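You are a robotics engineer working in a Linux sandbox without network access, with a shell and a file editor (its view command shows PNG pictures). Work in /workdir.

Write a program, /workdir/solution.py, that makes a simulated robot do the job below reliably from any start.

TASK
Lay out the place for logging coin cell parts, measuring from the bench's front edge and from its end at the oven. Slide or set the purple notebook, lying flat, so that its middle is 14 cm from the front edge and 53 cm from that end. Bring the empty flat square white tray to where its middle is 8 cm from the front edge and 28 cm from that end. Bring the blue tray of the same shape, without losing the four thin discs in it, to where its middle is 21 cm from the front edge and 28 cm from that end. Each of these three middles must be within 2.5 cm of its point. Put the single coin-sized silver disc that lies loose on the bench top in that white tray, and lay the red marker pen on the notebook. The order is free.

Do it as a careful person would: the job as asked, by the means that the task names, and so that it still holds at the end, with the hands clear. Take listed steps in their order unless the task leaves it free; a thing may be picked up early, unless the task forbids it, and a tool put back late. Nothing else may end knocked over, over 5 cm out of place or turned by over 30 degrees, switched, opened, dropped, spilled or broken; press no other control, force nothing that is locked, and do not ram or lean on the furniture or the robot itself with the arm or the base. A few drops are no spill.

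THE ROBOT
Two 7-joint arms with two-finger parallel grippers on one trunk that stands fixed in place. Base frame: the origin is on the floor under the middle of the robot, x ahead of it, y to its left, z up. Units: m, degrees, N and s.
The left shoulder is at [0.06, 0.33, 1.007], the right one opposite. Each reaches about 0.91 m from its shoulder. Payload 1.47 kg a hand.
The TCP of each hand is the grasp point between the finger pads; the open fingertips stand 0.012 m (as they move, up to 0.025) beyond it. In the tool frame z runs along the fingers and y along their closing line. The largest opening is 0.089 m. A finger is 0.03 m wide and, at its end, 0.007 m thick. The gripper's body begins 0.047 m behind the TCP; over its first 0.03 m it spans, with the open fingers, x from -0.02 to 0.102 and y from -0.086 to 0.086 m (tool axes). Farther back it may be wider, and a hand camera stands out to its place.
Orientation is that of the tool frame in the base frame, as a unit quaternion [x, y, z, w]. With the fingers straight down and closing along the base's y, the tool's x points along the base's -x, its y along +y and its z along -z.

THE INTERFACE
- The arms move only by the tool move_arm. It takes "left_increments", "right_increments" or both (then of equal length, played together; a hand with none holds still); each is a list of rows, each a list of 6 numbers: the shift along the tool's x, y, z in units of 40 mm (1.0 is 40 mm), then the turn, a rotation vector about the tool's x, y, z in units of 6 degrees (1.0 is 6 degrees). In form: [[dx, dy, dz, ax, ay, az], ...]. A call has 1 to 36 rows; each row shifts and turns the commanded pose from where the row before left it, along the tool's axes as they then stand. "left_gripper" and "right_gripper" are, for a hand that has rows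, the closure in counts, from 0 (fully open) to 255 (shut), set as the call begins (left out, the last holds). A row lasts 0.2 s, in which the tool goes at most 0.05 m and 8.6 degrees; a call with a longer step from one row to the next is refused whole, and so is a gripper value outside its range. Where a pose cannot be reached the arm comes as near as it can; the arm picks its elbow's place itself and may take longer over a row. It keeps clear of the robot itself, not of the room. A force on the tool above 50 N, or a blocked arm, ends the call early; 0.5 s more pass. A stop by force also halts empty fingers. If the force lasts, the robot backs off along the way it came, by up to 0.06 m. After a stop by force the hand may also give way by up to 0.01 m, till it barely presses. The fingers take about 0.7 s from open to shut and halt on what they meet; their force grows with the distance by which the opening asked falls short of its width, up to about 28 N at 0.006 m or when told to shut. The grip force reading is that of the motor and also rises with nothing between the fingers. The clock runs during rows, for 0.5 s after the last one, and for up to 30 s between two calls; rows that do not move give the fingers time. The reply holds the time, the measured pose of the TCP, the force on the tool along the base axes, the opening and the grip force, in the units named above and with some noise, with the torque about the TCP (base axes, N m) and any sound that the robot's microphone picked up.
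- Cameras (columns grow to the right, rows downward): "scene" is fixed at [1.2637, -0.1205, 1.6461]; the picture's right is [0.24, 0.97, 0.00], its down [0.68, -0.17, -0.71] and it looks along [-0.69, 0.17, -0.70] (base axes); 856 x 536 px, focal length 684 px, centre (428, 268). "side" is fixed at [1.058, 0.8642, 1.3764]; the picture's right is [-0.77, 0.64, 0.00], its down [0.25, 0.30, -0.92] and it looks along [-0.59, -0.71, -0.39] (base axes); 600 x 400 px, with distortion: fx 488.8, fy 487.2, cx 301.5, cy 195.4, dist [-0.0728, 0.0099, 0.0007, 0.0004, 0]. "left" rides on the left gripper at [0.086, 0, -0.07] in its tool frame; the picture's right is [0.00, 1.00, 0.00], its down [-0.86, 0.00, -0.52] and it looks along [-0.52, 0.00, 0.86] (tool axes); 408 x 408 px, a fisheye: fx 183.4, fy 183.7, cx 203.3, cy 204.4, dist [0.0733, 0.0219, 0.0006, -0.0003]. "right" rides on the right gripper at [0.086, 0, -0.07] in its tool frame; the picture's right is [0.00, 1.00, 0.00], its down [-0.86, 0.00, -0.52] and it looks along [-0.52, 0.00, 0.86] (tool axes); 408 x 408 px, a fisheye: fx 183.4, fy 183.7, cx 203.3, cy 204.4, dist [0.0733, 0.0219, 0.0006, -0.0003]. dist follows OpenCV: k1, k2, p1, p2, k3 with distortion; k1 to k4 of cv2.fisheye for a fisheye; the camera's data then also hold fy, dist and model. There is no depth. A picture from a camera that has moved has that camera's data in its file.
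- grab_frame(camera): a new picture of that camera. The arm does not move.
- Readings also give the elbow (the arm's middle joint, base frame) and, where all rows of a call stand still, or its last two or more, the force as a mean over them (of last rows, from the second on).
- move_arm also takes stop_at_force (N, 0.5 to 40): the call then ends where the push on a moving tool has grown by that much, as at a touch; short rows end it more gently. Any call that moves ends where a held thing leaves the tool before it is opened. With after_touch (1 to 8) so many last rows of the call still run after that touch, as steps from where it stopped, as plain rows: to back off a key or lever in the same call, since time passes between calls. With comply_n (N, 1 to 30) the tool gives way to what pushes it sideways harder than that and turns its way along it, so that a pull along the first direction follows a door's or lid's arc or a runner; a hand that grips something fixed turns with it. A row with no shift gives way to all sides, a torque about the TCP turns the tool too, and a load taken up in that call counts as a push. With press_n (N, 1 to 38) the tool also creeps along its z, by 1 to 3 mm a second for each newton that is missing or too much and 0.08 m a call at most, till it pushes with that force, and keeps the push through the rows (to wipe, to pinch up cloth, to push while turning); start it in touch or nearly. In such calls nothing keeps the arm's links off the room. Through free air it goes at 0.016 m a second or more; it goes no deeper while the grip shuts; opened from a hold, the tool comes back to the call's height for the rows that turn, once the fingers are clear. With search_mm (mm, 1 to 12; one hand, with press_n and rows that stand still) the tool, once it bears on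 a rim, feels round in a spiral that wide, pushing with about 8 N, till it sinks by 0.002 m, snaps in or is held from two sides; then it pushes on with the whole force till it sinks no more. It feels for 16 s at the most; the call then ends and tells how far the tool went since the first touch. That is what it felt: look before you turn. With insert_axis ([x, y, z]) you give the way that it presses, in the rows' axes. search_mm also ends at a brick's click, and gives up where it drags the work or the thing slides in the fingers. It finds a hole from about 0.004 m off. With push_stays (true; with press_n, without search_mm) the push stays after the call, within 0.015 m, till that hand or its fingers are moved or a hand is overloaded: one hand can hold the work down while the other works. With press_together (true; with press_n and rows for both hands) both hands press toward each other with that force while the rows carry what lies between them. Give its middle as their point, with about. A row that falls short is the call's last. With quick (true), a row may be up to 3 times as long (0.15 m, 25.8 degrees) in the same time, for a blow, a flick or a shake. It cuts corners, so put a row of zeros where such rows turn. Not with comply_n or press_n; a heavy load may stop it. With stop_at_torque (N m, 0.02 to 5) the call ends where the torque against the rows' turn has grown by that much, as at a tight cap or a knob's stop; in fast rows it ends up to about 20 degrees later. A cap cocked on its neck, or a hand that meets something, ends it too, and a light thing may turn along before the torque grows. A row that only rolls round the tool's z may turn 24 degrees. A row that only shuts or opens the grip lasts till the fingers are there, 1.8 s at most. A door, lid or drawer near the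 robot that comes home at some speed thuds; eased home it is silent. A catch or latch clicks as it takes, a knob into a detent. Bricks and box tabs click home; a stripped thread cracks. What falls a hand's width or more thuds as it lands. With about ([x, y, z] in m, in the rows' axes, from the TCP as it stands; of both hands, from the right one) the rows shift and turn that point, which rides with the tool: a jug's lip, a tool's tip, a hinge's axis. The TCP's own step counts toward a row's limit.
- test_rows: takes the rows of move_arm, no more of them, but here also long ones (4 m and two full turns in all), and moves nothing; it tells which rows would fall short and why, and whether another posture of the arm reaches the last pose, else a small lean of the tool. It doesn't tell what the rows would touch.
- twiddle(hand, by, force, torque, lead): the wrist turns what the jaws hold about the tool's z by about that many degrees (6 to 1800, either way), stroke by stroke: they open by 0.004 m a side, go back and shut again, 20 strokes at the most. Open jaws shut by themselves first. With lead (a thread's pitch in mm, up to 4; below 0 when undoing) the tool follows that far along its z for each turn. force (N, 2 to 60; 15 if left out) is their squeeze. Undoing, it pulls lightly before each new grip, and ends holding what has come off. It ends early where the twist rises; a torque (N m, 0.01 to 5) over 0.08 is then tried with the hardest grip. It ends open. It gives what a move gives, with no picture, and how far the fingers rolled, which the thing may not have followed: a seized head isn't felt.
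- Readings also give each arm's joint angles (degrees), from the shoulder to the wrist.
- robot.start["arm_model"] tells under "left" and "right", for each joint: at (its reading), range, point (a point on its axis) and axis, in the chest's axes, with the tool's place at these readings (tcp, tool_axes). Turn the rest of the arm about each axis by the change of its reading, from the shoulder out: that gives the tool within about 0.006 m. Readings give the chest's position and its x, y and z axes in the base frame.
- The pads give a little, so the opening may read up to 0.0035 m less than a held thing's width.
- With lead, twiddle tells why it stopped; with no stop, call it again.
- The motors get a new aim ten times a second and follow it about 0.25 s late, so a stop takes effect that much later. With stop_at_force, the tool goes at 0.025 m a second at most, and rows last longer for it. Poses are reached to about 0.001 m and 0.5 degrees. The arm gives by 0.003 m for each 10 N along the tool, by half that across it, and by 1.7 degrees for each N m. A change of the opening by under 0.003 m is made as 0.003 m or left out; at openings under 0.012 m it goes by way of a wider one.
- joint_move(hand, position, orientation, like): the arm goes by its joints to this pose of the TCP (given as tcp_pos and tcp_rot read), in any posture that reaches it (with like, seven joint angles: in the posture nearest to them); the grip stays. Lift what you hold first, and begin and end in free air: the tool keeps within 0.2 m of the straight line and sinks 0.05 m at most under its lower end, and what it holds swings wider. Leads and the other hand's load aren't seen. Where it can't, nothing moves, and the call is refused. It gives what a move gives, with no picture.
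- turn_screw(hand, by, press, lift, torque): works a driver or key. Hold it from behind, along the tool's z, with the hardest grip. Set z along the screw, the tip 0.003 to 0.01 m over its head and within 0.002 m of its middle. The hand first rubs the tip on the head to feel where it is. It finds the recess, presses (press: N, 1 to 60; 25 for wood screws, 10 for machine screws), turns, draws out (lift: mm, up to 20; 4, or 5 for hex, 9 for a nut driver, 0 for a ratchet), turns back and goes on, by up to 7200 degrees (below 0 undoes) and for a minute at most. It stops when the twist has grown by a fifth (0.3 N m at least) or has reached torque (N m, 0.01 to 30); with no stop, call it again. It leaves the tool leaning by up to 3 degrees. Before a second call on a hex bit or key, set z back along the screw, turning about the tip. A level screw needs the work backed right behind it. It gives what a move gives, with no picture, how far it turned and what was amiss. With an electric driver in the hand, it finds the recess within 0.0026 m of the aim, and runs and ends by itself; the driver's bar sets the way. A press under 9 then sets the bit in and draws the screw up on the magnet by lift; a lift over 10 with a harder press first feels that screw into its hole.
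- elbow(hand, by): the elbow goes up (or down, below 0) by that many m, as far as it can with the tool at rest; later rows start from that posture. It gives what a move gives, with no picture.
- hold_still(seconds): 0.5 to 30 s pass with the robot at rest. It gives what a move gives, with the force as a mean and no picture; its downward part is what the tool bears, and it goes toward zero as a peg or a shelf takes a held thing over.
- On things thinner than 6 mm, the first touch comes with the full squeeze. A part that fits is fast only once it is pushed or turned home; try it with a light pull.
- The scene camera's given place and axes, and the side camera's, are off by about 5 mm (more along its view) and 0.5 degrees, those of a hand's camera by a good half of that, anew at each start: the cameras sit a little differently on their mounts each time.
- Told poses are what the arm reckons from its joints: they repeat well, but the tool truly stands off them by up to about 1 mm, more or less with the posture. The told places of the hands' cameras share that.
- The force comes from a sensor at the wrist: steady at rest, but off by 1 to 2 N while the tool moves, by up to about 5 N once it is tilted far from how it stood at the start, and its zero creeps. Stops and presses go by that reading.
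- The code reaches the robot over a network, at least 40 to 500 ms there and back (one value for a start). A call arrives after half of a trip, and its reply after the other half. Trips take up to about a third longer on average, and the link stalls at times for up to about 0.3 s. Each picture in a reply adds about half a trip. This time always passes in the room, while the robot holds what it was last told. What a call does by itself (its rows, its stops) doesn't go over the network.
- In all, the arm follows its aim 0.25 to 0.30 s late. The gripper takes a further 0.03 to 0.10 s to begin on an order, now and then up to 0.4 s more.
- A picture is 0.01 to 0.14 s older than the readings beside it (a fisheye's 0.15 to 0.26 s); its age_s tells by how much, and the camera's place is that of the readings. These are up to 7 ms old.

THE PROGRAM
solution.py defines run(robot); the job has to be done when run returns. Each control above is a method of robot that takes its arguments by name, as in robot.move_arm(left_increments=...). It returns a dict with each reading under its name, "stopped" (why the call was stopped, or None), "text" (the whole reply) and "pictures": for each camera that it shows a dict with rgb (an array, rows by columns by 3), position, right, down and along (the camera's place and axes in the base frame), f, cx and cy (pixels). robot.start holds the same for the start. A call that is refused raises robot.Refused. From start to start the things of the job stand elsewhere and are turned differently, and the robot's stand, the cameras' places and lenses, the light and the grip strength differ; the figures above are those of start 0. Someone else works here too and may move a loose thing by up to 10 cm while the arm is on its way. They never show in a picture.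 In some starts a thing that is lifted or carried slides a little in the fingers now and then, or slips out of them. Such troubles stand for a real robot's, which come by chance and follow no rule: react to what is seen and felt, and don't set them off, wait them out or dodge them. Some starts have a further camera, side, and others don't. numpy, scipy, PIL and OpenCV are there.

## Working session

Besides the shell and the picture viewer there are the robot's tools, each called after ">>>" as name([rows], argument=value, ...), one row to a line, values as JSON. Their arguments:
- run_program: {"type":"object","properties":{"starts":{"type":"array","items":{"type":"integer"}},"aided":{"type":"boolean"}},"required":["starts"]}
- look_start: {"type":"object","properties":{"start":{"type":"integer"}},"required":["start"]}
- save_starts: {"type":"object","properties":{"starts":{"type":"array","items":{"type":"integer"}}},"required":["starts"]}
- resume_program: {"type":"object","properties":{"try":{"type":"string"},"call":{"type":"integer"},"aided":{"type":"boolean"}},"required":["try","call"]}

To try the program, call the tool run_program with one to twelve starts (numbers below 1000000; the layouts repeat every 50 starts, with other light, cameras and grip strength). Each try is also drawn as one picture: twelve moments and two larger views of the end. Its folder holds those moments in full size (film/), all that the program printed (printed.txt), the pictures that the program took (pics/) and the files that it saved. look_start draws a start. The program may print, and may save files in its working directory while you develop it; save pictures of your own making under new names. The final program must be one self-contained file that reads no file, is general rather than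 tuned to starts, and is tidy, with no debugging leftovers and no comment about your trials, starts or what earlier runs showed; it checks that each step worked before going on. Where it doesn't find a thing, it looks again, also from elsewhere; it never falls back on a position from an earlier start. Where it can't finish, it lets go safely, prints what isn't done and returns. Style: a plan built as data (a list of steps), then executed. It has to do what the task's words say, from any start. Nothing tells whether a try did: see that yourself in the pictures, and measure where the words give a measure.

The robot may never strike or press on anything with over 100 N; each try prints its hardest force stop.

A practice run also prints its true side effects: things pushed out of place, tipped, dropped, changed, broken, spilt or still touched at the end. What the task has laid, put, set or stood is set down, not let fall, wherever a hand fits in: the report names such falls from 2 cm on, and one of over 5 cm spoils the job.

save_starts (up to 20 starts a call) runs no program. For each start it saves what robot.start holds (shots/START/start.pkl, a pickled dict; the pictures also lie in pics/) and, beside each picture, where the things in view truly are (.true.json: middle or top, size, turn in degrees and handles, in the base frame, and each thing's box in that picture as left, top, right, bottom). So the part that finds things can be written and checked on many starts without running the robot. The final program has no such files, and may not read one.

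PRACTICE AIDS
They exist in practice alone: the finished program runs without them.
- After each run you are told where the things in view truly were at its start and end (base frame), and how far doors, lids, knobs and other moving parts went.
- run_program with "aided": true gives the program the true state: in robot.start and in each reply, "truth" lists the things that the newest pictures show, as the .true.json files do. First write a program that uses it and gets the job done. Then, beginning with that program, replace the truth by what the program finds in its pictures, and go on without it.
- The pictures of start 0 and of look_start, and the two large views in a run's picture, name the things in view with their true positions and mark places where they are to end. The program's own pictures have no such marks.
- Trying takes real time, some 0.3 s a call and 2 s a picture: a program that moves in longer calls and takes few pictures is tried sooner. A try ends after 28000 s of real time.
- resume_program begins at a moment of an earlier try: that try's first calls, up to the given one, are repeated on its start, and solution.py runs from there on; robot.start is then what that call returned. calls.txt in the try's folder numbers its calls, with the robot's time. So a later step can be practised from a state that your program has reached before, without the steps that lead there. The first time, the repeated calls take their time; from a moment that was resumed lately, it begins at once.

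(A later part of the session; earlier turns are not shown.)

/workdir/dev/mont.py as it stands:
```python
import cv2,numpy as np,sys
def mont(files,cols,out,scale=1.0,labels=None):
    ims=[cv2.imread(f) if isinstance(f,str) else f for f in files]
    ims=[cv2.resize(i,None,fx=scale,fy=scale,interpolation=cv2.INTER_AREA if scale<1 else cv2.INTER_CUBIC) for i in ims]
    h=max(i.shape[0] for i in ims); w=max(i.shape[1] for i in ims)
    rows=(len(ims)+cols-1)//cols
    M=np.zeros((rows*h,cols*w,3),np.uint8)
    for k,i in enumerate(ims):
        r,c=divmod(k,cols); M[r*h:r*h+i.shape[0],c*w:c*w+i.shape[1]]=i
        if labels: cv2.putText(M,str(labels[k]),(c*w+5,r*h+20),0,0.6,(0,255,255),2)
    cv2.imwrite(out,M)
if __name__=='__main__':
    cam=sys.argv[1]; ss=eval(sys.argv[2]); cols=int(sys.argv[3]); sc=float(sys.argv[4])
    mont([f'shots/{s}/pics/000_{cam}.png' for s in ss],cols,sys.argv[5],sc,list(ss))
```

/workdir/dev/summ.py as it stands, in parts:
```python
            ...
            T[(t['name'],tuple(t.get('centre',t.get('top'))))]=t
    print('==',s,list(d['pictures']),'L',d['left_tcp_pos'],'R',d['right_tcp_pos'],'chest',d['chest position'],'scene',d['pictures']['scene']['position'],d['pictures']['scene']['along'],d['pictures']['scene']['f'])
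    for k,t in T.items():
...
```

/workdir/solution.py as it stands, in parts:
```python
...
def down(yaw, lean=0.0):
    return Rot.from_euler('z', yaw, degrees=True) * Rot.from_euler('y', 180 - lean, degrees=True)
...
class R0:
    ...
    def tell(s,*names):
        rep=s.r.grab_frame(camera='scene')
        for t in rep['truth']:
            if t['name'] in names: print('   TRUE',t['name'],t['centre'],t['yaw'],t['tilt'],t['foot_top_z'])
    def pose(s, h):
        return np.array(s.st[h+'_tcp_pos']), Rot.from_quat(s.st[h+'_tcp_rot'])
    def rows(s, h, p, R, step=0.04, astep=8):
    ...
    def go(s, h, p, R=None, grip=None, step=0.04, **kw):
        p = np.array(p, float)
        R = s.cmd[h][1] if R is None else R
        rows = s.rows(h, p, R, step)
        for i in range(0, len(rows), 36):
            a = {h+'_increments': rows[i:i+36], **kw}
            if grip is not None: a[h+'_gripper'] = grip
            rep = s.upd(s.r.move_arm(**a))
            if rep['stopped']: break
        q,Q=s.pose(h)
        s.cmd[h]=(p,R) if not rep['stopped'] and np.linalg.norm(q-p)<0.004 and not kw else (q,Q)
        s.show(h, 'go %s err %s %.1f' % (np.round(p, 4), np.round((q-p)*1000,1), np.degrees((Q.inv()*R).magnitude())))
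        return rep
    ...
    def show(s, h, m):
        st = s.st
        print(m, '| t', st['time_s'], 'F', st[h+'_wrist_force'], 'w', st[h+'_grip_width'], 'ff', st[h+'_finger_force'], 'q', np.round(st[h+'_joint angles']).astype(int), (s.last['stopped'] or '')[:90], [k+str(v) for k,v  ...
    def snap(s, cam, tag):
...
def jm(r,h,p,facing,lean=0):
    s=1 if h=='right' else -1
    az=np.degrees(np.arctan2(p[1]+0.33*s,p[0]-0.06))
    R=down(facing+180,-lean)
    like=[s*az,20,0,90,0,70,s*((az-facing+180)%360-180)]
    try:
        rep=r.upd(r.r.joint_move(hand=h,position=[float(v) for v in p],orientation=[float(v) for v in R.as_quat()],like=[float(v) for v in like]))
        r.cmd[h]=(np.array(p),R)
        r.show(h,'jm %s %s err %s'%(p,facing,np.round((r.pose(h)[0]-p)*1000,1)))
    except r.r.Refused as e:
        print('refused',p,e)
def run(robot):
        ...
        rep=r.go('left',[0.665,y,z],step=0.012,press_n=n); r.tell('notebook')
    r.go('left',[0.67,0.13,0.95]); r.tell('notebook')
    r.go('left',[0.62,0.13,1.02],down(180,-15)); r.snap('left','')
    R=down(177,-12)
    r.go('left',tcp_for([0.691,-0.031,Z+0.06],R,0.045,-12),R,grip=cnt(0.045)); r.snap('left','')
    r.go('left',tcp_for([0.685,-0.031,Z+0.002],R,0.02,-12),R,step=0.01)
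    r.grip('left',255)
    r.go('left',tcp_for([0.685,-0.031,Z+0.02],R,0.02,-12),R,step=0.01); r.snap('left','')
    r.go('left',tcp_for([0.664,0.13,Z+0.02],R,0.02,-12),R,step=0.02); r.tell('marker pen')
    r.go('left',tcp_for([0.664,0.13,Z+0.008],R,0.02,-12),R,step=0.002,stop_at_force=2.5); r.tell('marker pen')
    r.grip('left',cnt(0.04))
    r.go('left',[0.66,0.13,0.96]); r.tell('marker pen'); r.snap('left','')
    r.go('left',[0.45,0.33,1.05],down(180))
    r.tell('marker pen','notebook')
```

```bash
cd /workdir; cut -c1-200 runs/005_start1/printed.txt | head -17; python3 - <<'E'
import sys; sys.path.insert(0,'dev')
from mont import mont
import glob
f=[x for x in sorted(glob.glob('runs/005_start1/pics/*.png'))[4:] if 'scene' not in x]
f+=[x for x in sorted(glob.glob('runs/004_start1/pics/*right.png'))[5:10]][::2][:2]
print(len(f))
mont(f,4,'dev/m1.png',1.0)
E
```

```text
jm [0.5, 0.45, 1.08] 0 err [ 0.3  0.5 -0.2] | t 3.1 F [0.2, -0.2, -0.1] w 0.0888 ff 0.0 q [-12  -4  -3 103   0  81 -15]  []
jm [0.52, -0.25, 1.08] 0 err [ 0.5 -0.3  0.2] | t 6.9 F [0.0, 0.3, 0.3] w 0.0888 ff 0.2 q [ 22  -2 -12 101  -1  81  10]  []
go [ 0.62 -0.25  1.06] err [-0.2 -0.6 -0.1] 0.2 | t 8.2 F [-0.1, 0.2, -0.2] w 0.0888 ff 0.1 q [ 20   5 -12 100  -1  60   9]  []
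go [ 0.62 -0.05  1.06] err [0.2 0.3 0.7] 0.2 | t 9.8 F [0.6, 0.2, -0.6] w 0.0888 ff 0.0 q [32 19 -4 81 -7 67 31]  []
go [ 0.42 -0.25  0.93] err [-1.1 -0.2  0. ] 0.2 | t 12.1 F [0.0, 0.3, -0.2] w 0.0888 ff 0.1 q [ 23 -17 -10 141  -4  56  15]  []
go [ 0.7  -0.25  0.93] err [-0.3 -0.2 -0.2] 0.3 | t 14.1 F [0.0, -0.1, 0.3] w 0.0888 ff 0.2 q [ 16  38 -14  70   9  73   2]  []
go [ 0.79  -0.014  0.95 ] err [-0.3  0.4 -0.5] 0.3 | t 16.2 F [0.8, -0.3, -1.1] w 0.0888 ff 0.1 q [26 53 -6 51  6 50 -3]  []
go [ 0.6  -0.2   0.95] err [-0.7  0.7 -0.1] 0.2 | t 19.2 F [0.1, 0.0, 0.0] w 0.0888 ff 0.2 q [ 38  19 -29  98  10  66  67]  []
go [ 0.6  -0.2   0.95] err [ 0.  -0.5 -0.2] 0.4 | t 21.9 F [0.1, 0.3, 0.0] w 0.0888 ff 0.2 q [ 46  21 -39  98  14  66 144]  []
jm [0.6, -0.2, 0.98] 120 err [ 0.2 -0.1 -0.4] | t 27.5 F [-0.1, 0.4, 0.3] w 0.0888 ff 0.1 q [  11   16    3   94   -1   70 -106]  []
jm [0.45, -0.33, 1.08] 0 err [-0.2 -0.6  0.2] | t 30.3 F [0.1, 0.3, 0.0] w 0.0888 ff 0.1 q [ -1 -17   0 116   0  81   0]  []
go [0.62 0.5  1.04] err [ 0.  -0.2  0. ] 0.2 | t 31.9 F [0.1, -0.1, 0.2] w 0.0888 ff 0.1 q [-14  10  -4  98   6  59 -21]  []
go [0.655 0.518 0.95 ] err [ 0.  -0.5 -0.5] 0.1 | t 35.0 F [-0.5, 0.0, 0.1] w 0.0408 ff 0.1 q [ -21   32    5   77   -3   72 -106]  []
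go [0.655 0.518 0.905] err [ 0.2 -0.3  0.5] 0.2 | t 36.0 F [-0.1, -0.2, 0.6] w 0.0408 ff 0.1 q [ -21   33    5   81   -3   66 -106]  []
go [0.655 0.518 0.88 ] err [-0.2  0.1 17.2] 0.2 | t 37.5 F [0.2, -0.2, 0.4] w 0.0408 ff 0.0 q [ -21   34    5   82   -3   64 -106] stopped in row 5 (left hand): the force on the tool changed by as muc
go [0.665  0.4    0.8972] err [1.7 2.6 0.1] 0.1 | t 40.1 F [-0.3, 3.2, 8.0] w 0.0411 ff 0.9 q [-13  31   8  87  -4  62 -94]  []
   TRUE notebook [0.666, 0.405, 0.866] -89.0 0 [0.86, 0.873]
12
```

View /workdir/dev/m1.png

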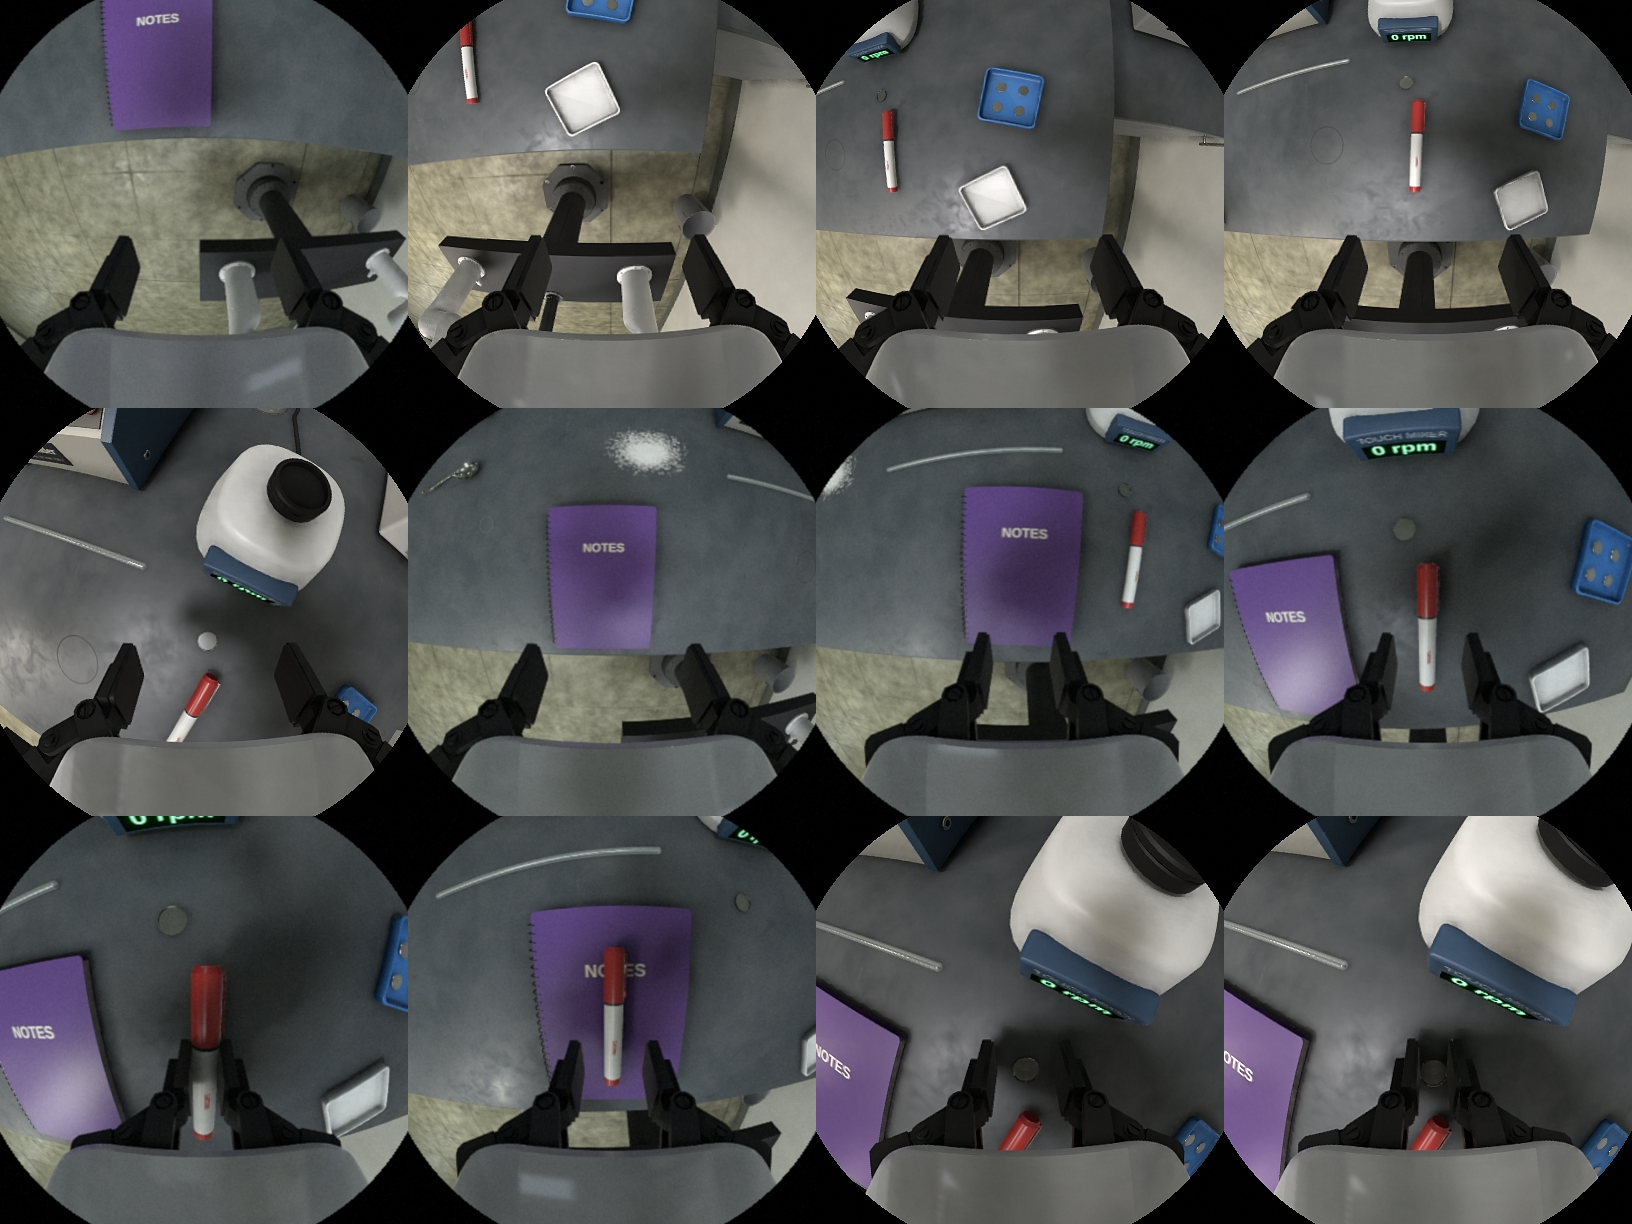

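```bash
cd /workdir; mkdir -p src; cat > src/a_head.py <<'E'
"""Lay out the place for logging coin cell parts.

The hand cameras measure the bench's corner and find the five things. PLAN says
what goes where. Each step is looked at before and after it is done, and is done
again if it did not work. Lengths are in metres and angles in degrees.
"""
from dataclasses import dataclass, replace
from itertools import product

import cv2
import numpy as np
from scipy.optimize import least_squares
from scipy.spatial.transform import Rotation

NOTEBOOK, PEN, DISC = "notebook", "marker pen", "silver disc"
WHITE_TRAY, BLUE_TRAY = "white tray", "blue tray"


@dataclass(frozen=True)
class Step:
    action: str           # "slide" or "carry"
    thing: str
    point: tuple = None   # where its middle goes: (from the front edge, from the oven end)
    onto: str = None      # or the thing that it goes on or in


PLAN = [
    Step("slide", NOTEBOOK, point=(0.14, 0.53)),
    Step("carry", PEN, onto=NOTEBOOK),
    Step("carry", WHITE_TRAY, point=(0.08, 0.28)),
    Step("carry", DISC, onto=WHITE_TRAY),
    Step("carry", BLUE_TRAY, point=(0.21, 0.28)),
]


@dataclass(frozen=True)
class Shape:
    length: float
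    width: float
    height: float
    corner: float         # radius of the outline's corners
    floor: float = None   # height of the face that other things can lie on


@dataclass(frozen=True)
class Grip:
    approach: float       # opening on the way down
    release: float        # opening that lets go
    tips: float           # height of the fingertips over the thing's foot
    depth: float          # how far the tips reach below the line of contact
    held: tuple           # least and greatest opening with the thing between the pads


TRAY_SHAPE = Shape(0.085, 0.080, 0.014, 0.008, floor=0.004)
TRAY_WALL = 0.003
TRAY_GRIP = Grip(0.026, 0.020, 0.0065, 0.006, (0.001, 0.008))
SHAPES = {
    NOTEBOOK: Shape(0.210, 0.155, 0.013, 0.003, floor=0.013),
    PEN: Shape(0.135, 0.018, 0.018, 0.003),
    DISC: Shape(0.020, 0.020, 0.003, 0.010),
    WHITE_TRAY: TRAY_SHAPE,
    BLUE_TRAY: TRAY_SHAPE,
}
GRIPS = {
    PEN: Grip(0.042, 0.036, 0.002, 0.007, (0.013, 0.024)),
    DISC: Grip(0.040, 0.030, 0.0, 0.003, (0.014, 0.023)),
    WHITE_TRAY: TRAY_GRIP,
    BLUE_TRAY: TRAY_GRIP,
}
THIN_DISCS = 4            # in the blue tray

BENCH_HEIGHT = 0.86       # serves for the first pictures, until the top has been felt
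STRIP_DEPTH = 0.31        # the bench is free this far from its front edge
STRIP_LENGTH = 1.15       # and is searched this far from its end
LOW_GEAR = (0.40, 0.105)  # up to this depth, what stands behind the strip is lower than this

HOVER = 0.05              # fingertips over the bench between places
CARRY_GAP = 0.007         # a carried thing passes this far over what lies under it
AIM_TOLERANCE = 0.010     # a middle further than this from its point is moved again
TASK_TOLERANCE = 0.020    # the task's 2.5 cm, less the error of measuring
TRIES = 6                 # of one step
ROUNDS = 3                # of the whole plan


class Trouble(Exception):
    """An action did not go as meant."""


# ---------------------------------------------------------------- geometry

def unit(angle):
    return np.array([np.cos(np.radians(angle)), np.sin(np.radians(angle))])


def turned(points, angle):
    c, s = unit(angle)
    return np.asarray(points) @ np.array([[c, s], [-s, c]])


def bearing(vector):
    return float(np.degrees(np.arctan2(vector[1], vector[0])))


def wrap(angle, period=360.0):
    return (angle + period / 2) % period - period / 2


def distance(a, b):
    return float(np.linalg.norm(np.subtract(a, b)))


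@dataclass(frozen=True, eq=False)
class Spot:
    """Where a thing lies: its middle, the way its length runs, its foot over the bench."""
    shape: Shape
    xy: np.ndarray
    yaw: float = 0.0
    foot: float = 0.0

    @property
    def top(self):
        return self.foot + self.shape.height

    @property
    def core(self):
        """Half sizes of the rectangle through the centres of the rounded corners."""
        return np.array([self.shape.length, self.shape.width]) / 2 - self.shape.corner

    def gap(self, points):
        """Distance of points from the outline, below zero inside it."""
        q = np.abs(turned(np.asarray(points) - self.xy, -self.yaw)) - self.core
        outside = np.linalg.norm(np.maximum(q, 0), axis=-1)
        return outside + np.minimum(q.max(axis=-1), 0) - self.shape.corner

    def outline(self):
        """Points round the outline, about a centimetre apart."""
        points = []
        for side, (a, b) in enumerate([self.core, self.core[::-1]] * 2):
            straight = [(a + self.shape.corner, t) for t in np.linspace(-b, b, int(b / 0.005) + 2)]
            points.append(turned(straight + [(a, b) + self.shape.corner * unit(45)], 90 * side))
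        return self.xy + turned(np.vstack(points), self.yaw)

    def clearance(self, other):
        return float(min(self.gap(other.outline()).min(), other.gap(self.outline()).min()))

    def holds(self, other):
        """Whether the other thing's middle lies on or in this one."""
        return self.shape.floor is not None and other.shape.floor is None and self.gap(other.xy) < 0


def sweep(stops):
    """The spots that a thing passes on straight ways between the stops."""
    passed = [stops[0]]
    for a, b in zip(stops, stops[1:]):
        n = int(max(distance(a.xy, b.xy) / 0.015, abs(b.yaw - a.yaw) / 10)) + 1
        passed += [replace(b, xy=a.xy + t * (b.xy - a.xy), yaw=a.yaw + t * (b.yaw - a.yaw))
                   for t in np.arange(1, n + 1) / n]
    return passed


@dataclass(frozen=True, eq=False)
class Bench:
    """The bench's corner at the oven, the way from its front edge to its back, its height."""
    corner: np.ndarray
    yaw: float
    z: float

    def at(self, depth, along):
        return self.corner + turned([depth, along], self.yaw)

    def measure(self, xy):
        """(from the front edge, from the oven end) of points."""
        return turned(np.asarray(xy) - self.corner, -self.yaw)

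    def in_strip(self, xy, margin=0.0):
        local = self.measure(xy)
        return np.all((local > margin) & (local < np.array([STRIP_DEPTH, STRIP_LENGTH]) - margin), axis=-1)


E
cat > src/c_hands.py <<'E'
# ---------------------------------------------------------------- hands

FULL_OPENING = 0.0888
OPENING_PER_COUNT = 0.00035
FINGER_WIDTH, FINGER_THICKNESS = 0.030, 0.010
HEEL = np.array([-FINGER_WIDTH / 2, 0.0, 0.025])   # fingertip edge away from the camera, tool axes
CAMERA = np.array([0.086, 0.0, -0.07])
BODY = np.array([[0.102, 0.025, -0.047], [0.102, -0.025, -0.047], [0.02, 0.086, -0.047],
                 [0.02, -0.086, -0.047], [-0.02, 0.086, -0.047], [-0.02, -0.086, -0.047],
                 [-0.06, 0.0, -0.08]])             # the gripper's outermost low points
SHOULDERS = {"left": np.array([0.06, 0.33, 1.007]), "right": np.array([0.06, -0.33, 1.007])}
WRIST_BACK, WRIST_OFFSET = 0.247, 0.076            # from the TCP to the wrist's centre
WRIST_REACH = (0.30, 0.628)                        # of that centre from the shoulder
WRIST_TURN = 130                                   # of the hand from the arm's bearing
LEANS = (0, 10, 15, 20, 25, 30, 35, 40)


@dataclass(frozen=True, eq=False)
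class Stance:
    """A pose of a hand whose fingers point down and close along a level line.

    The camera side looks along `facing`. The fingers lean that way by `lean`, which lengthens
    the reach and lifts the camera. `heel` is then the lowest point of the fingers.
    """
    heel: np.ndarray
    facing: float
    lean: float

    @classmethod
    def gripping(cls, xy, z, facing, lean, depth=0.0):
        """With the middle of the pads' contact, `depth` over the tips, above xy."""
        slope = np.tan(np.radians(lean))
        back = min(FINGER_WIDTH, depth * (1 / slope - slope)) / 2 if lean else FINGER_WIDTH / 2
        return cls(np.append(xy - back * unit(facing), z), facing, lean)

    @property
    def axes(self):
        (cf, sf), (cl, sl) = unit(self.facing), unit(self.lean)
        return np.array([[cf * cl, sf, cf * sl], [sf * cl, -cf, sf * sl], [sl, 0.0, -cl]])

    @property
    def tcp(self):
        return self.heel - self.axes @ HEEL

    def at_height(self, z):
        return replace(self, heel=np.append(self.heel[:2], z))

    def towards(self, other, t):
        return Stance(self.heel + t * (other.heel - self.heel),
                      self.facing + t * (other.facing - self.facing), self.lean + t * (other.lean - self.lean))

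    def fingers(self, opening):
        """Points on the ground plan of both fingers."""
        across = np.array([0, FINGER_THICKNESS]) + opening / 2
        points = list(product(np.linspace(-0.003, FINGER_WIDTH, 4), [*across, *-across]))
        return self.heel[:2] + turned(points, self.facing)

    def intrusion(self, bench):
        """How far the gripper's body reaches into the equipment behind the free strip."""
        points = self.tcp + BODY @ self.axes.T
        depth, height = bench.measure(points[:, :2])[:, 0], points[:, 2] - bench.z
        low = np.minimum(depth - STRIP_DEPTH, LOW_GEAR[1] - height)
        return float(max(np.maximum(low, depth - LOW_GEAR[0]).max(), 0.0))


class Hand:
    """One arm with its gripper and camera."""

    def __init__(self, robot, side):
        self.robot, self.side = robot, side
        self.shoulder = SHOULDERS[side]
        self.reading = robot.start
        self.aim = self.measured()
        self.holding = None
        self.home = Stance(self.shoulder + [0.36, 0.0, 0.05], 0.0, 0.0)

    def measured(self):
        axes = Rotation.from_quat(self.reading[f"{self.side}_tcp_rot"]).as_matrix()
        return np.array(self.reading[f"{self.side}_tcp_pos"]), axes

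    @property
    def opening(self):
        return self.reading[f"{self.side}_grip_width"]

    @property
    def stance(self):
        tcp, axes = self.aim
        lean = float(np.degrees(np.arcsin(axes[2, 0])))
        return Stance(tcp + axes @ HEEL, self.facing_near(tcp[:2], bearing(axes[:2, 0])), lean)

    def bearing_of(self, xy):
        return bearing(xy - self.shoulder[:2])

    def facing_near(self, xy, facing):
        """The same facing, counted from the arm's bearing, round which the wrist can turn."""
        return self.bearing_of(xy) + wrap(facing - self.bearing_of(xy))

    def reaches(self, stance):
        fingers = stance.axes[:, 2]
        wrist = stance.tcp - WRIST_BACK * fingers - self.shoulder
        along = wrist @ fingers
        stretch = np.hypot(along, np.linalg.norm(wrist - along * fingers) - WRIST_OFFSET)
        turn = abs(stance.facing - self.bearing_of(stance.heel[:2]))
        return WRIST_REACH[0] < stretch < WRIST_REACH[1] and turn <= WRIST_TURN

    def unfold(self):
        """Go home in the elbow-up posture, in which every joint has room both ways."""
        self.reading = self.robot.joint_move(
            hand=self.side, position=self.home.tcp.tolist(), like=[0, 0, 0, 100, 0, 80, 0],
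            orientation=Rotation.from_matrix(self.home.axes).as_quat().tolist())
        self.aim = self.measured()

    def _rows(self, stances, speed):
        """Rows of move_arm through the stances, and the pose that they end in."""
        stride, swing = 0.2 * speed, min(8.0, 50 * speed + 1)
        (tcp, axes), last, rows = self.aim, self.stance, []
        for stance in stances:
            turn = np.hypot(stance.facing - last.facing, stance.lean - last.lean)
            way = distance(stance.heel, last.heel) + np.radians(turn) * np.linalg.norm(HEEL)
            n = int(max(way / stride, turn / swing)) + 1
            for between in (last.towards(stance, (i + 1) / n) for i in range(n)):
                shift = axes.T @ (between.tcp - tcp) / 0.04
                spin = Rotation.from_matrix(axes.T @ between.axes).as_rotvec(degrees=True) / 6
                rows.append([*shift.tolist(), *spin.tolist()])
                tcp, axes = between.tcp, between.axes
            last = stance
        return rows, (tcp, axes)

    def _play(self, stances, speed, **options):
        """Move through the stances; tell why the move was stopped, if it was."""
        rows, end = self._rows(stances, speed)
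        for i in range(0, len(rows), 36):
            self.reading = self.robot.move_arm(**{f"{self.side}_increments": rows[i:i + 36]}, **options)
            if self.reading["stopped"]:
                break
        arrived = not self.reading["stopped"] and distance(self.measured()[0], end[0]) < 0.004
        self.aim = end if arrived and "press_n" not in options else self.measured()
        return self.reading["stopped"]

    def _force(self):
        return float(np.linalg.norm(self.reading[f"{self.side}_wrist_force"]))

    def go(self, *stances, speed=0.2):
        """Move through free air, and make sure of the arrival and of what is held."""
        for _ in range(3):
            stopped = self._play(stances, speed)
            self.check_hold()
            if distance(self.measured()[0], stances[-1].tcp) < 0.005:
                return
            if stopped and ("force" in stopped or "blocked" in stopped):
                break
            stances = stances[-1:]
        raise Trouble(f"the {self.side} hand did not get where it was sent ({stopped})")

    def lower(self, z, force=3.0):
        """Go down slowly to z or to a touch; tell whether it touched."""
        stopped = self._play([self.stance.at_height(z)], 0.015, stop_at_force=force)
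        self.check_hold()
        return bool(stopped)

    def rise(self, z):
        if self.stance.heel[2] < z - 0.002:
            self.go(self.stance.at_height(z), speed=0.1)

    def drag(self, stances, force):
        """Press down and move through the stances."""
        self._play([self.stance] * 3, 0.05, press_n=force)
        z = self.stance.heel[2]
        self._play([stance.at_height(z) for stance in stances], 0.05, press_n=force)

    def open_to(self, opening):
        self.holding = None
        if abs(self.opening - opening) > 0.002:
            self._set_gripper(round((FULL_OPENING - opening) / OPENING_PER_COUNT))

    def close_on(self, grip):
        self._set_gripper(255)
        self.holding = grip
        self.check_hold()

    def check_hold(self):
        if self.holding and not self.holding.held[0] <= self.opening <= self.holding.held[1]:
            raise Trouble(f"the {self.side} hand has no proper hold (opening {self.opening:.4f} m)")

    def _set_gripper(self, counts):
        self.reading = self.robot.move_arm(
            **{f"{self.side}_increments": [[0.0] * 6], f"{self.side}_gripper": int(counts)})

    def view(self):
        picture = self.robot.grab_frame(camera=self.side)["pictures"][self.side]
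        return View(picture, hand=(*self.measured(), self.opening))

    def stance_to_see(self, xy, z):
        """A stance with the camera at height z, as nearly over xy as the arm can bring it."""
        facing = self.bearing_of(xy)
        for back, lean in product(np.arange(-0.02, 0.5, 0.02), (15, 25, 35)):
            stance = Stance(np.append(xy - back * unit(facing), z), facing, lean)
            stance = replace(stance, heel=stance.heel + stance.axes @ (HEEL - CAMERA))
            if self.reaches(stance):
                return stance
        raise Trouble(f"the {self.side} hand cannot get a view of that place")


E
cat > src/d_job.py <<'E'
# ---------------------------------------------------------------- choosing grips and ways

@dataclass(frozen=True, eq=False)
class Transfer:
    """One way to pick a thing up and to set it down."""
    hand: Hand
    start: Spot
    end: Spot
    pick: Stance

    def stance_at(self, spot):
        """The hand's stance when the held thing is at that spot."""
        turn = spot.yaw - self.start.yaw
        xy = spot.xy + turned(self.pick.heel[:2] - self.start.xy, turn)
        return Stance(np.append(xy, self.pick.heel[2] + spot.foot - self.start.foot),
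                      self.pick.facing + turn, self.pick.lean)


def holds_on(name, spot):
    """Pairs of a point to close on and a facing of the hand that suit the thing."""
    if name == DISC:
        return [(spot.xy, facing) for facing in range(0, 360, 15)]
    if name == PEN:
        return [(spot.xy, spot.yaw + flip) for flip in (0, 180)]
    walls = (np.array([spot.shape.length, spot.shape.width] * 2) - TRAY_WALL) / 2
    return [(spot.xy + half * unit(spot.yaw + 90 * i), spot.yaw + 90 * i + flip)
            for i, half in enumerate(walls) for flip in (90, -90)]


def turns_of(name, spot, yaw):
    """Turns that the thing may make on its way, each with a cost; square to yaw is best."""
    if name == DISC:
        return [(turn, 0.0) for turn in (0, -25, 25, -50, 50)]
    period = 180 if name == PEN else 90
    square = (yaw - spot.yaw) % period
    return [(square, 0.0), (square - period, 0.0)] + [(turn, 1.0) for turn in (0, -30, 30)]


def crowding(points, others):
    """A cost that rises steeply as the points come near other things."""
    gap = min((other.gap(points).min() for other in others), default=1.0)
    return float(max(0.0, 1 - gap / 0.012)) ** 2 * 6


def choose_transfer(hands, bench, name, start, goal, others):
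    """The hand, hold, lean and turn that bring the thing to its goal with most room to spare."""
    grip = GRIPS[name]
    beside_start = [other for other in others if not other.holds(start)]
    beside_goal = [other for other in others if not other.holds(goal) and not start.holds(other)]
    choices = []
    for hand, (xy, facing), (turn, cost) in product(hands, holds_on(name, start), turns_of(name, start, goal.yaw)):
        facing = hand.facing_near(xy, facing)
        end = replace(goal, yaw=start.yaw + turn)
        for lean in LEANS:
            pick = Stance.gripping(xy, bench.z + start.foot + grip.tips, facing, lean, grip.depth)
            transfer = Transfer(hand, start, end, pick)
            place = transfer.stance_at(end)
            if not all(hand.reaches(s.at_height(s.heel[2] + HOVER)) for s in (pick, place)):
                continue
            if max(pick.intrusion(bench), place.intrusion(bench)) > 0:
                continue
            cost += crowding(pick.fingers(grip.approach), beside_start)
            cost += crowding(np.vstack([place.fingers(grip.release), end.outline()]), beside_goal)
            cost += 0.02 * lean + 0.003 * abs(turn) + 0.004 * abs(facing - hand.bearing_of(xy))
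            cost += distance(xy, hand.shoulder[:2]) + distance(end.xy, hand.shoulder[:2])
            choices.append((cost, transfer))
            break
    if not choices:
        raise Trouble(f"no hand can take the {name} from where it lies to its place")
    return min(choices, key=lambda choice: choice[0])[1]


def choose_way(bench, transfer, grip, others):
    """The stops of a low way that passes over as few other things as it can."""
    start, end = transfer.start, transfer.end
    others = [other for other in others if not start.holds(other)]
    middle = replace(end, xy=(start.xy + end.xy) / 2, yaw=(start.yaw + end.yaw) / 2)
    detours = [replace(middle, xy=middle.xy + size * unit(angle))
               for size, angle in product((0.04, 0.08, 0.12), range(0, 360, 45))]
    ways = [[start, end]] + [[start, via, end] for via in detours
                             if bench.in_strip(via.outline(), 0.01).all()
                             and transfer.hand.reaches(transfer.stance_at(via))
                             and not transfer.stance_at(via).intrusion(bench)]
    choices = []
    for stops in ways:
        points = np.vstack([part for spot in sweep(stops)
                            for part in (spot.outline(), transfer.stance_at(spot).fingers(grip.held[1]))])
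        under = [other for other in others if other.gap(points).min() < 0.008]
        foot = max([start.foot, end.foot] + [other.top for other in under]) + CARRY_GAP
        length = sum(distance(a.xy, b.xy) for a, b in zip(stops, stops[1:]))
        choices.append((len(under) + length, [replace(stop, foot=foot) for stop in stops]))
    return min(choices, key=lambda choice: choice[0])[1]


def free_spot(bench, wanted, others, room):
    """The spot nearest to the wanted one that keeps that much room from the others."""
    spots = [replace(wanted, xy=bench.at(depth, along), foot=0.0)
             for depth, along in product(np.arange(0.05, 0.25, 0.02), np.arange(0.05, 0.9, 0.02))]
    for spot in sorted(spots, key=lambda spot: distance(spot.xy, wanted.xy)):
        if bench.in_strip(spot.outline(), 0.025).all() and all(spot.clearance(o) > room for o in others):
            return spot
    raise Trouble("there is no free place on the bench")


# ---------------------------------------------------------------- the job

class Job:
    """What is known of the bench and the things, and the actions that PLAN is made of."""

    def __init__(self, robot):
        self.robot = robot
        self.left, self.right = Hand(robot, "left"), Hand(robot, "right")
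        self.hands = (self.left, self.right)
        self.bench = None
        self.z = BENCH_HEIGHT
        self.seen = {}
        self.thin_discs = None

    # Moving between places

    def travel(self, hand, stance):
        """Bring a hand to a stance at hover height or above, with the other hand out of its way."""
        for other in self.hands:
            if other is not hand:
                self.send_home(other)
        hand.rise(self.z + HOVER)
        hand.go(stance.at_height(max(stance.heel[2], self.z + HOVER)))

    def send_home(self, hand):
        if distance(hand.stance.heel, hand.home.heel) > 0.02:
            hand.rise(self.z + HOVER)
            hand.go(hand.home)

    def let_go(self, hand):
        """Set down whatever the hand may hold, open it and lift it clear."""
        grip, hand.holding = hand.holding, None
        if grip:
            if hand.opening >= grip.held[0]:
                hand.lower(self.z + grip.tips - 0.002)
                hand.open_to(min(FULL_OPENING, max(grip.release, hand.opening + 0.008)))
        hand.rise(self.z + HOVER)
        hand.open_to(FULL_OPENING)

    def nearest_hand(self, xy):
        return min(self.hands, key=lambda hand: distance(xy, hand.shoulder[:2]))

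    # Looking

    def look(self, view):
        """Note and return the things that a picture shows."""
        found = find_things(view, self.bench, self.seen)
        self.seen.update(found)
        if BLUE_TRAY in found and view.pixel_size(found[BLUE_TRAY].xy, self.z) < 0.0014:
            self.thin_discs = count_thin_discs(view, self.bench, found[BLUE_TRAY])
        return found

    def view_of(self, xy, height, hand=None):
        hand = hand or self.nearest_hand(xy)
        self.travel(hand, hand.stance_to_see(xy, self.z + height))
        hand.open_to(FULL_OPENING)
        return hand.view()

    def inspect(self, name, hand=None):
        """Look from above where the thing was last seen; tell whether it is in that picture."""
        height = 0.25 if name == NOTEBOOK else 0.19
        return name in self.look(self.view_of(self.seen[name].xy, height, hand))

    def search_views(self, near):
        """Pictures of the whole strip, first from high up and then from lower down."""
        high = [(0.17, along, 0.27) for along in (0.2, 0.45, 0.7, 0.95)]
        low = [(depth, along, 0.18) for along in np.arange(0.12, 1.0, 0.16) for depth in (0.08, 0.22)]
        for places in (high, low):
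            for depth, along, height in sorted(places, key=lambda p: distance(self.bench.at(*p[:2]), near)):
                yield self.view_of(self.bench.at(depth, along), height)
            for camera in self.robot.start["pictures"]:
                if camera not in SHOULDERS:
                    yield View(self.robot.grab_frame(camera=camera)["pictures"][camera])

    def locate(self, name, hand=None):
        """Where the thing is now, by a close look; it is searched for if it is not where it was."""
        if name in self.seen and self.inspect(name, hand):
            return self.seen[name]
        near = self.seen.pop(name).xy if name in self.seen else self.bench.at(0.17, 0.4)
        for view in self.search_views(near):
            if name in self.look(view):
                if self.inspect(name):
                    return self.seen[name]
                del self.seen[name]
        raise Trouble(f"the {name} is not to be seen")

    def survey(self, alongs):
        """Look over the strip from above; return the names of the things seen."""
        names = set()
        for along in alongs:
            names |= set(self.look(self.view_of(self.bench.at(0.17, along), 0.25)))
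        return names

    # Getting ready

    def prepare(self):
        self.unfold_arms()
        self.measure_bench()
        self.survey((0.4, 0.8))
        for name in SHAPES:
            if name not in self.seen:
                try:
                    self.locate(name)
                except Trouble as trouble:
                    print(trouble)
        if abs(self.feel_bench()) > 0.004:
            self.measure_bench()
            self.survey((0.4, 0.8))

    def unfold_arms(self):
        waiting = list(self.hands)
        for hand in self.hands * 2:
            if hand in waiting:
                try:
                    hand.unfold()
                    waiting.remove(hand)
                except self.robot.Refused:
                    hand.go(replace(hand.stance, heel=hand.home.heel))
        if waiting:
            raise Trouble("an arm cannot get into its working posture")

    def measure_bench(self):
        """Find the bench's corner in pictures from two places that agree about it."""
        hand, views, sightings = self.right, [], []
        for offset in ((0.55, 0.10), (0.53, 0.02), (0.62, 0.06), (0.47, 0.06), (0.55, -0.08),
                       (0.55, 0.20), (0.45, -0.08), (0.62, 0.16)):
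            views.append(self.view_of(hand.shoulder[:2] + offset, 0.27, hand))
            bench = find_bench(views[-1], self.z)
            if bench is None:
                continue
            for other in sightings:
                if distance(other.corner, bench.corner) < 0.008 and abs(other.yaw - bench.yaw) < 1.5:
                    self.bench = Bench((other.corner + bench.corner) / 2, (other.yaw + bench.yaw) / 2, self.z)
                    for view in views:
                        self.look(view)
                    return
            sightings.append(bench)
        raise Trouble("the bench's corner is not to be seen")

    def feel_bench(self):
        """Touch a free place to learn the bench's height; return by how much it was off."""
        hand = self.right
        wanted = Spot(SHAPES[DISC], self.bench.at(0.08, 0.28))
        for _ in range(3):
            free = free_spot(self.bench, wanted, self.seen.values(), 0.045)
            self.travel(hand, Stance.gripping(free.xy, self.z + HOVER, hand.bearing_of(free.xy), 0))
            self.look(hand.view())
            if all(free.clearance(other) > 0.03 for other in self.seen.values()):
                break
        hand.open_to(0.02)
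        touched = hand.lower(self.z - 0.03)
        error = hand.stance.heel[2] - self.z
        if touched:
            self.z += error
            self.bench = replace(self.bench, z=self.z)
        self.let_go(hand)
        return error if touched else 0.0

    # Steps

    def others(self, name):
        return [spot for other, spot in self.seen.items() if other != name]

    def goal(self, step):
        shape = SHAPES[step.thing]
        if step.point:
            return Spot(shape, self.bench.at(*step.point), self.bench.yaw)
        base = self.seen[step.onto]
        return Spot(shape, base.xy, base.yaw, base.foot + base.shape.floor)

    def is_done(self, step, tolerance):
        spot = self.seen.get(step.thing)
        if spot is None:
            return False
        if step.point:
            return distance(spot.xy, self.bench.at(*step.point)) <= tolerance
        base = self.seen.get(step.onto)
        return base is not None and base.gap(spot.outline()).max() < 0

    def perform(self, step):
        """Do a step, and again until a picture shows it done."""
        for _ in range(TRIES):
            if self.is_done(step, AIM_TOLERANCE):
                return
            try:
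                for name in (step.thing, step.onto):
                    if name and name not in self.seen:
                        self.locate(name)
                {"slide": self.slide, "carry": self.carry}[step.action](step)
            except (Trouble, self.robot.Refused) as trouble:
                print(f"{step.thing}: {trouble}")
                for hand in self.hands:
                    self.let_go(hand)
                if step.thing in self.seen:
                    self.locate(step.thing)

    def clear(self, name, area):
        """Put aside the things that lie in the area which a thing needs; tell whether any did."""
        blocking = [other for other, spot in self.seen.items()
                    if other not in (name, NOTEBOOK) and (name == NOTEBOOK or not self.seen[name].holds(spot))
                    and min(spot.clearance(part) for part in area) < 0.008]
        for other in blocking:
            aside = replace(self.seen[other], yaw=self.bench.yaw)
            self.move_by_hand(other, lambda: free_spot(self.bench, aside, self.others(other) + area, 0.03))
        return bool(blocking)

    def slide(self, step):
        """Press on the thing's middle with both fingertips and draw it along the bench."""
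        name, hand = step.thing, self.left
        for _ in range(4):
            start, goal = self.locate(name, hand), self.goal(step)
            goal = replace(goal, yaw=start.yaw + wrap(goal.yaw - start.yaw, 90))
            depth, along = self.bench.measure(start.xy)
            forward = replace(start, xy=self.bench.at(min(depth, step.point[0]), along))
            stops = [start, forward, goal]
            if self.clear(name, sweep(stops)):
                continue
            transfer = self.pressing(hand, stops)
            self.travel(hand, transfer.pick.at_height(self.z + start.top + 0.025))
            now = self.look(hand.view()).get(name, start)
            if distance(now.xy, start.xy) > 0.02:
                continue
            hand.open_to(0.04)
            if not hand.lower(self.z + start.top - 0.005, force=4.0):
                raise Trouble("the fingers did not meet it")
            if hand.stance.heel[2] > self.z + start.top + 0.004:
                raise Trouble("something lies on it")
            hand.drag([transfer.stance_at(stop) for stop in stops[1:]], force=10.0)
            hand.rise(self.z + HOVER)
            self.seen[name] = goal
            self.locate(name, hand)
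            return
        raise Trouble("its way is not free")

    def pressing(self, hand, stops):
        """Where to press so that the hand reaches all stops: as near the middle as can be."""
        start = stops[0]
        inward = unit(hand.bearing_of(start.xy) + 180)
        for shift, facing in product((0.0, 0.02, 0.04), (-90, 90, 0)):
            pick = Stance.gripping(start.xy + shift * inward, self.z + start.top, self.bench.yaw + facing, 0)
            transfer = Transfer(hand, start, stops[-1], pick)
            if all(hand.reaches(transfer.stance_at(stop).at_height(self.z + HOVER)) for stop in stops):
                return transfer
        raise Trouble("it is out of reach")

    def carry(self, step):
        if step.point:
            self.clear(step.thing, [self.goal(step)])
        self.move_by_hand(step.thing, lambda: self.goal(step))

    def move_by_hand(self, name, goal):
        """Pick a thing up, carry it low and set it down; goal() tells where, by the newest pictures."""
        grip = GRIPS[name]
        transfer = self.hover_over(name, goal)
        hand = transfer.hand
        stops = choose_way(self.bench, transfer, grip, self.others(name))
        hand.open_to(grip.approach)
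        hand.go(transfer.pick.at_height(self.z + HOVER))
        self.reach_down(hand, transfer.pick.heel[2], feel=grip.tips == 0)
        hand.close_on(grip)
        hand.go(transfer.stance_at(stops[0]), speed=0.04)
        hand.go(*[transfer.stance_at(stop) for stop in stops[1:]], speed=0.08)
        level = transfer.stance_at(transfer.end).heel[2]
        hand.lower(level - 0.006, force=2.5)
        if hand.stance.heel[2] > level + 0.006:
            raise Trouble("something is in its place")
        hand.open_to(grip.release)
        hand.rise(self.z + transfer.end.foot + HOVER)
        hand.open_to(FULL_OPENING)
        self.seen[name] = transfer.end
        if name not in self.look(hand.view()):
            self.locate(name, hand)

    def hover_over(self, name, goal):
        """Hold the open hand over the thing until a picture from there shows it where it was thought."""
        transfer = None
        for _ in range(5):
            start = self.seen[name]
            last, transfer = transfer, choose_transfer(self.hands, self.bench, name, start, goal(), self.others(name))
            hand = transfer.hand
            if last and last.hand is hand and distance(last.start.xy, start.xy) < 0.012:
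                return transfer
            self.travel(hand, transfer.pick.at_height(self.z + start.foot + HOVER))
            hand.open_to(FULL_OPENING)
            if name not in self.look(hand.view()):
                self.locate(name, hand)
        raise Trouble("it does not stay where it is")

    @staticmethod
    def reach_down(hand, level, feel):
        """Lower the fingertips to that level or, with feel, onto the surface there."""
        hand.lower(level - 0.005 if feel else level)
        if hand.stance.heel[2] > level + 0.0025:
            raise Trouble("the fingers met something on their way down")

    def undone(self, tolerance):
        return [step for step in PLAN if not self.is_done(step, tolerance)]

    def review(self):
        """Look afresh at every thing."""
        names = self.survey((0.55, 0.28))
        for name in SHAPES:
            if name not in names:
                try:
                    self.locate(name)
                except Trouble as trouble:
                    print(trouble)

    def finish(self):
        for hand in self.hands:
            try:
                self.let_go(hand)
                self.send_home(hand)
            except (Trouble, self.robot.Refused) as trouble:
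                print(trouble)

    def report(self):
        faults = [f"the {step.thing} is not in its place" for step in self.undone(TASK_TOLERANCE)]
        if self.thin_discs not in (None, THIN_DISCS):
            faults.append(f"{self.thin_discs} of {THIN_DISCS} thin discs are seen in the {BLUE_TRAY}")
        print("Not done: " + "; ".join(faults) if faults else "Done: everything is in its place.")


def run(robot):
    job = Job(robot)
    try:
        job.prepare()
        for _ in range(ROUNDS):
            for step in PLAN:
                try:
                    job.perform(step)
                except (Trouble, robot.Refused) as trouble:
                    print(f"{step.thing}: {trouble}")
            job.review()
            if not job.undone(1.5 * AIM_TOLERANCE):
                break
    except (Trouble, robot.Refused) as trouble:
        print(trouble)
    finally:
        job.finish()
    job.report()
E
cat > src/b_stub.py <<'E'
class View:
    def __init__(self, picture, hand=None):
        self.picture, self.hand = picture, hand
    def pixel_size(self, xy, z):
        return 1.0
E
cat > dev/hook.py <<'E'


# ======== development hook (not part of the final program)
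import pickle as _pickle, time as _time
_run = run
class _Spy:
    def __init__(s, robot):
        s._r = robot; s.start = robot.start; s.Refused = robot.Refused; s.truth = robot.start.get('truth'); s.n = 0
        s.st = dict(robot.start); s.T = {}; s.note(s.truth)
    def note(s, truth):
        if not truth: return
        trays = [t for t in truth if t['name'] == 'cell parts tray']
        for t in truth:
            k = {'notebook': NOTEBOOK, 'marker pen': PEN, 'coin cell can': DISC, 'front strip of the bench': 'bench'}.get(t['name'])
            if k: s.put(k, t)
        if len(trays) == 2:
            s.put(WHITE_TRAY, trays[0]); s.put(BLUE_TRAY, trays[1])
        elif trays and WHITE_TRAY in s.T:
            s.put(min((WHITE_TRAY, BLUE_TRAY), key=lambda k: distance(s.T[k]['centre'], trays[0]['centre'])), trays[0])
    def put(s, k, t):
        if k in s.T and 'centre' in t and (distance(s.T[k]['centre'], t['centre']) > 0.003 or abs(s.T[k]['tilt'] - t['tilt']) > 2):
            print('      TRUE %s now %s yaw %s tilt %s (was %s yaw %s)' % (k, t['centre'], t['yaw'], t['tilt'], s.T[k]['centre'], s.T[k]['yaw']))
        s.T[k] = t; s.shown.add(k) if hasattr(s, 'shown') else None
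    def __getattr__(s, name):
        f = getattr(s._r, name)
        def call(**kw):
            rep = f(**kw); s.n += 1; s.shown = set()
            s.st.update({k: v for k, v in rep.items() if k not in ('pictures', 'truth')})
            s.truth = rep.get('truth'); s.note(s.truth)
            if name in ('move_arm', 'joint_move'):
                h = kw.get('hand') or ('left' if 'left_increments' in kw else 'right')
                extra = {k: v for k, v in kw.items() if 'increments' not in k and k not in ('hand', 'position', 'orientation', 'like')}
                odd = [l for l in rep['text'].split('\n') if not l.startswith(('time_s', 'left', 'right', 'chest', 'stopped'))]
                print('   #%d t%.1f %s %s n%d %s pos %s w %.4f F %s q %s %s %s' % (s.n, rep['time_s'], name[:5], h[0], len(kw.get(h + '_increments', [])), extra or '', rep[h + '_tcp_pos'], rep[h + '_grip_width'], rep[h + '_wrist_force'], [int(v) for v in rep[h + '_joint angles']], (rep['stopped'] or '')[14:90], odd or ''))
            return rep
        return call
def _true_spot(k, t):
    return Spot(SHAPES[k], np.array(t['centre'][:2]), t['yaw'] + (90 if k == NOTEBOOK else 0), max(0.0, t['foot_top_z'][0] - 0.86))
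def run(robot):
    global find_things, find_bench
    spy = _Spy(robot); log = []
    init = View.__init__
    def logged(self, picture, hand=None):
        init(self, picture, hand)
        self.T = {k: spy.T[k] for k in getattr(spy, 'shown', ())}; self.allT = dict(spy.T); self.n = spy.n
        pic = dict(picture); pic['rgb'] = cv2.imencode('.png', picture['rgb'])[1]
        log.append(dict(picture=pic, hand=hand, T=self.allT, shown=list(self.T), truth=spy.truth, n=spy.n))
    View.__init__ = logged
    real_things, real_bench = globals().get('find_things'), globals().get('find_bench')
    def true_bench(view, z):
        top = view.allT['bench']['top']
        return Bench(np.array([top[0] - 0.14, top[1] - 1.05]), 0.0, z)
    def things(view, bench, seen):
        if USE_TRUTH:
            return {k: _true_spot(k, t) for k, t in view.T.items() if k != 'bench'}
        t0 = _time.process_time(); found = real_things(view, bench, seen)
        print('   #%d sees' % view.n, '; '.join('%s %s %.0f' % (k, np.round(s.xy, 3), s.yaw) + (' err %.1f' % (1000 * distance(s.xy, view.allT[k]['centre'][:2])) if k in view.allT else '') for k, s in found.items()), '(%.1fs)' % (_time.process_time() - t0))
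        return found
    def bench(view, z):
        if USE_TRUTH: return true_bench(view, z)
        b = real_bench(view, z); print('   #%d bench' % view.n, b)
        return b
    find_things, find_bench = things, bench
    perform = Job.perform
    def told(self, step):
        print('STEP', step.thing); perform(self, step)
    Job.perform = told
    try:
        _run(spy)
    finally:
        View.__init__ = init; Job.perform = perform; find_things, find_bench = real_things, real_bench
        _pickle.dump(log, open('views.pkl', 'wb'))
E
cat > dev/build.sh <<'E'
#!/bin/bash
cd /workdir
case $1 in
truth) cat src/a_head.py src/b_stub.py src/c_hands.py src/d_job.py dev/hook.py > solution.py; echo "USE_TRUTH = True" >> solution.py;;
dev) cat src/a_head.py src/b_vision.py src/c_hands.py src/d_job.py dev/hook.py > solution.py; echo "USE_TRUTH = False" >> solution.py;;
final) cat src/a_head.py src/b_vision.py src/c_hands.py src/d_job.py > solution.py;;
esac
python3 -c "import ast;ast.parse(open('solution.py').read())" && wc -l solution.py
E
chmod +x dev/build.sh; dev/build.sh truth
```

```text
905 solution.py
```

>>> run_program(starts=[2], aided=true)

```text
start 2: the program crashed; ended at 0 s after 0 calls; force stops 0; side effects: none; picture: runs/006_start2/film.png
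truly, at the start (base frame, m): notebook middle [0.676, 0.522, 0.866], turned -90.0 degrees; front strip of the bench top [0.67, 0.65, 0.86], turned -90.0 degrees; cell parts tray middle [0.613, -0.22, 0.867], turned -88.0 degrees; cell parts tray middle [0.77, -0.217, 0.867], turned 111.0 degrees; coin cell can middle [0.772, -0.005, 0.861], turned -9.0 degrees; marker pen middle [0.61, -0.015, 0.869], turned -15.0 degrees
truly, at the end (base frame, m): notebook middle [0.676, 0.522, 0.866], turned -90.0 degrees; front strip of the bench top [0.67, 0.65, 0.86], turned -90.0 degrees; cell parts tray middle [0.613, -0.22, 0.867], turned -88.0 degrees; cell parts tray middle [0.77, -0.217, 0.867], turned 111.0 degrees; coin cell can middle [0.772, -0.005, 0.861], turned -9.0 degrees; marker pen middle [0.61, -0.015, 0.869], turned -15.0 degrees
Traceback (most recent call last):
  File "solution.py", line 873, in run
    spy = _Spy(robot); log = []
  File "solution.py", line 841, in __init__
    s.st = dict(robot.start); s.T = {}; s.note(s.truth)
                                        ~~~~~~^^^^^^^^^
  File "solution.py", line 847, in note
    if k: s.put(k, t)
          ~~~~~^^^^^^
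  File "solution.py", line 855, in put
    s.T[k] = t; s.shown.add(k) if hasattr(s, 'shown') else None
                ^^^^^^^^^^^
AttributeError: 'function' object has no attribute 'add'
```

```bash
cd /workdir; sed -i "s/s.st = dict(robot.start); s.T = {}; s.note/s.st = dict(robot.start); s.T = {}; s.shown = set(); s.note/; s/s.shown.add(k) if hasattr(s, 'shown') else None/s.shown.add(k)/" dev/hook.py; echo 'def count_thin_discs(*a): return 4' >> src/b_stub.py; dev/build.sh truth
```

```text
906 solution.py
```

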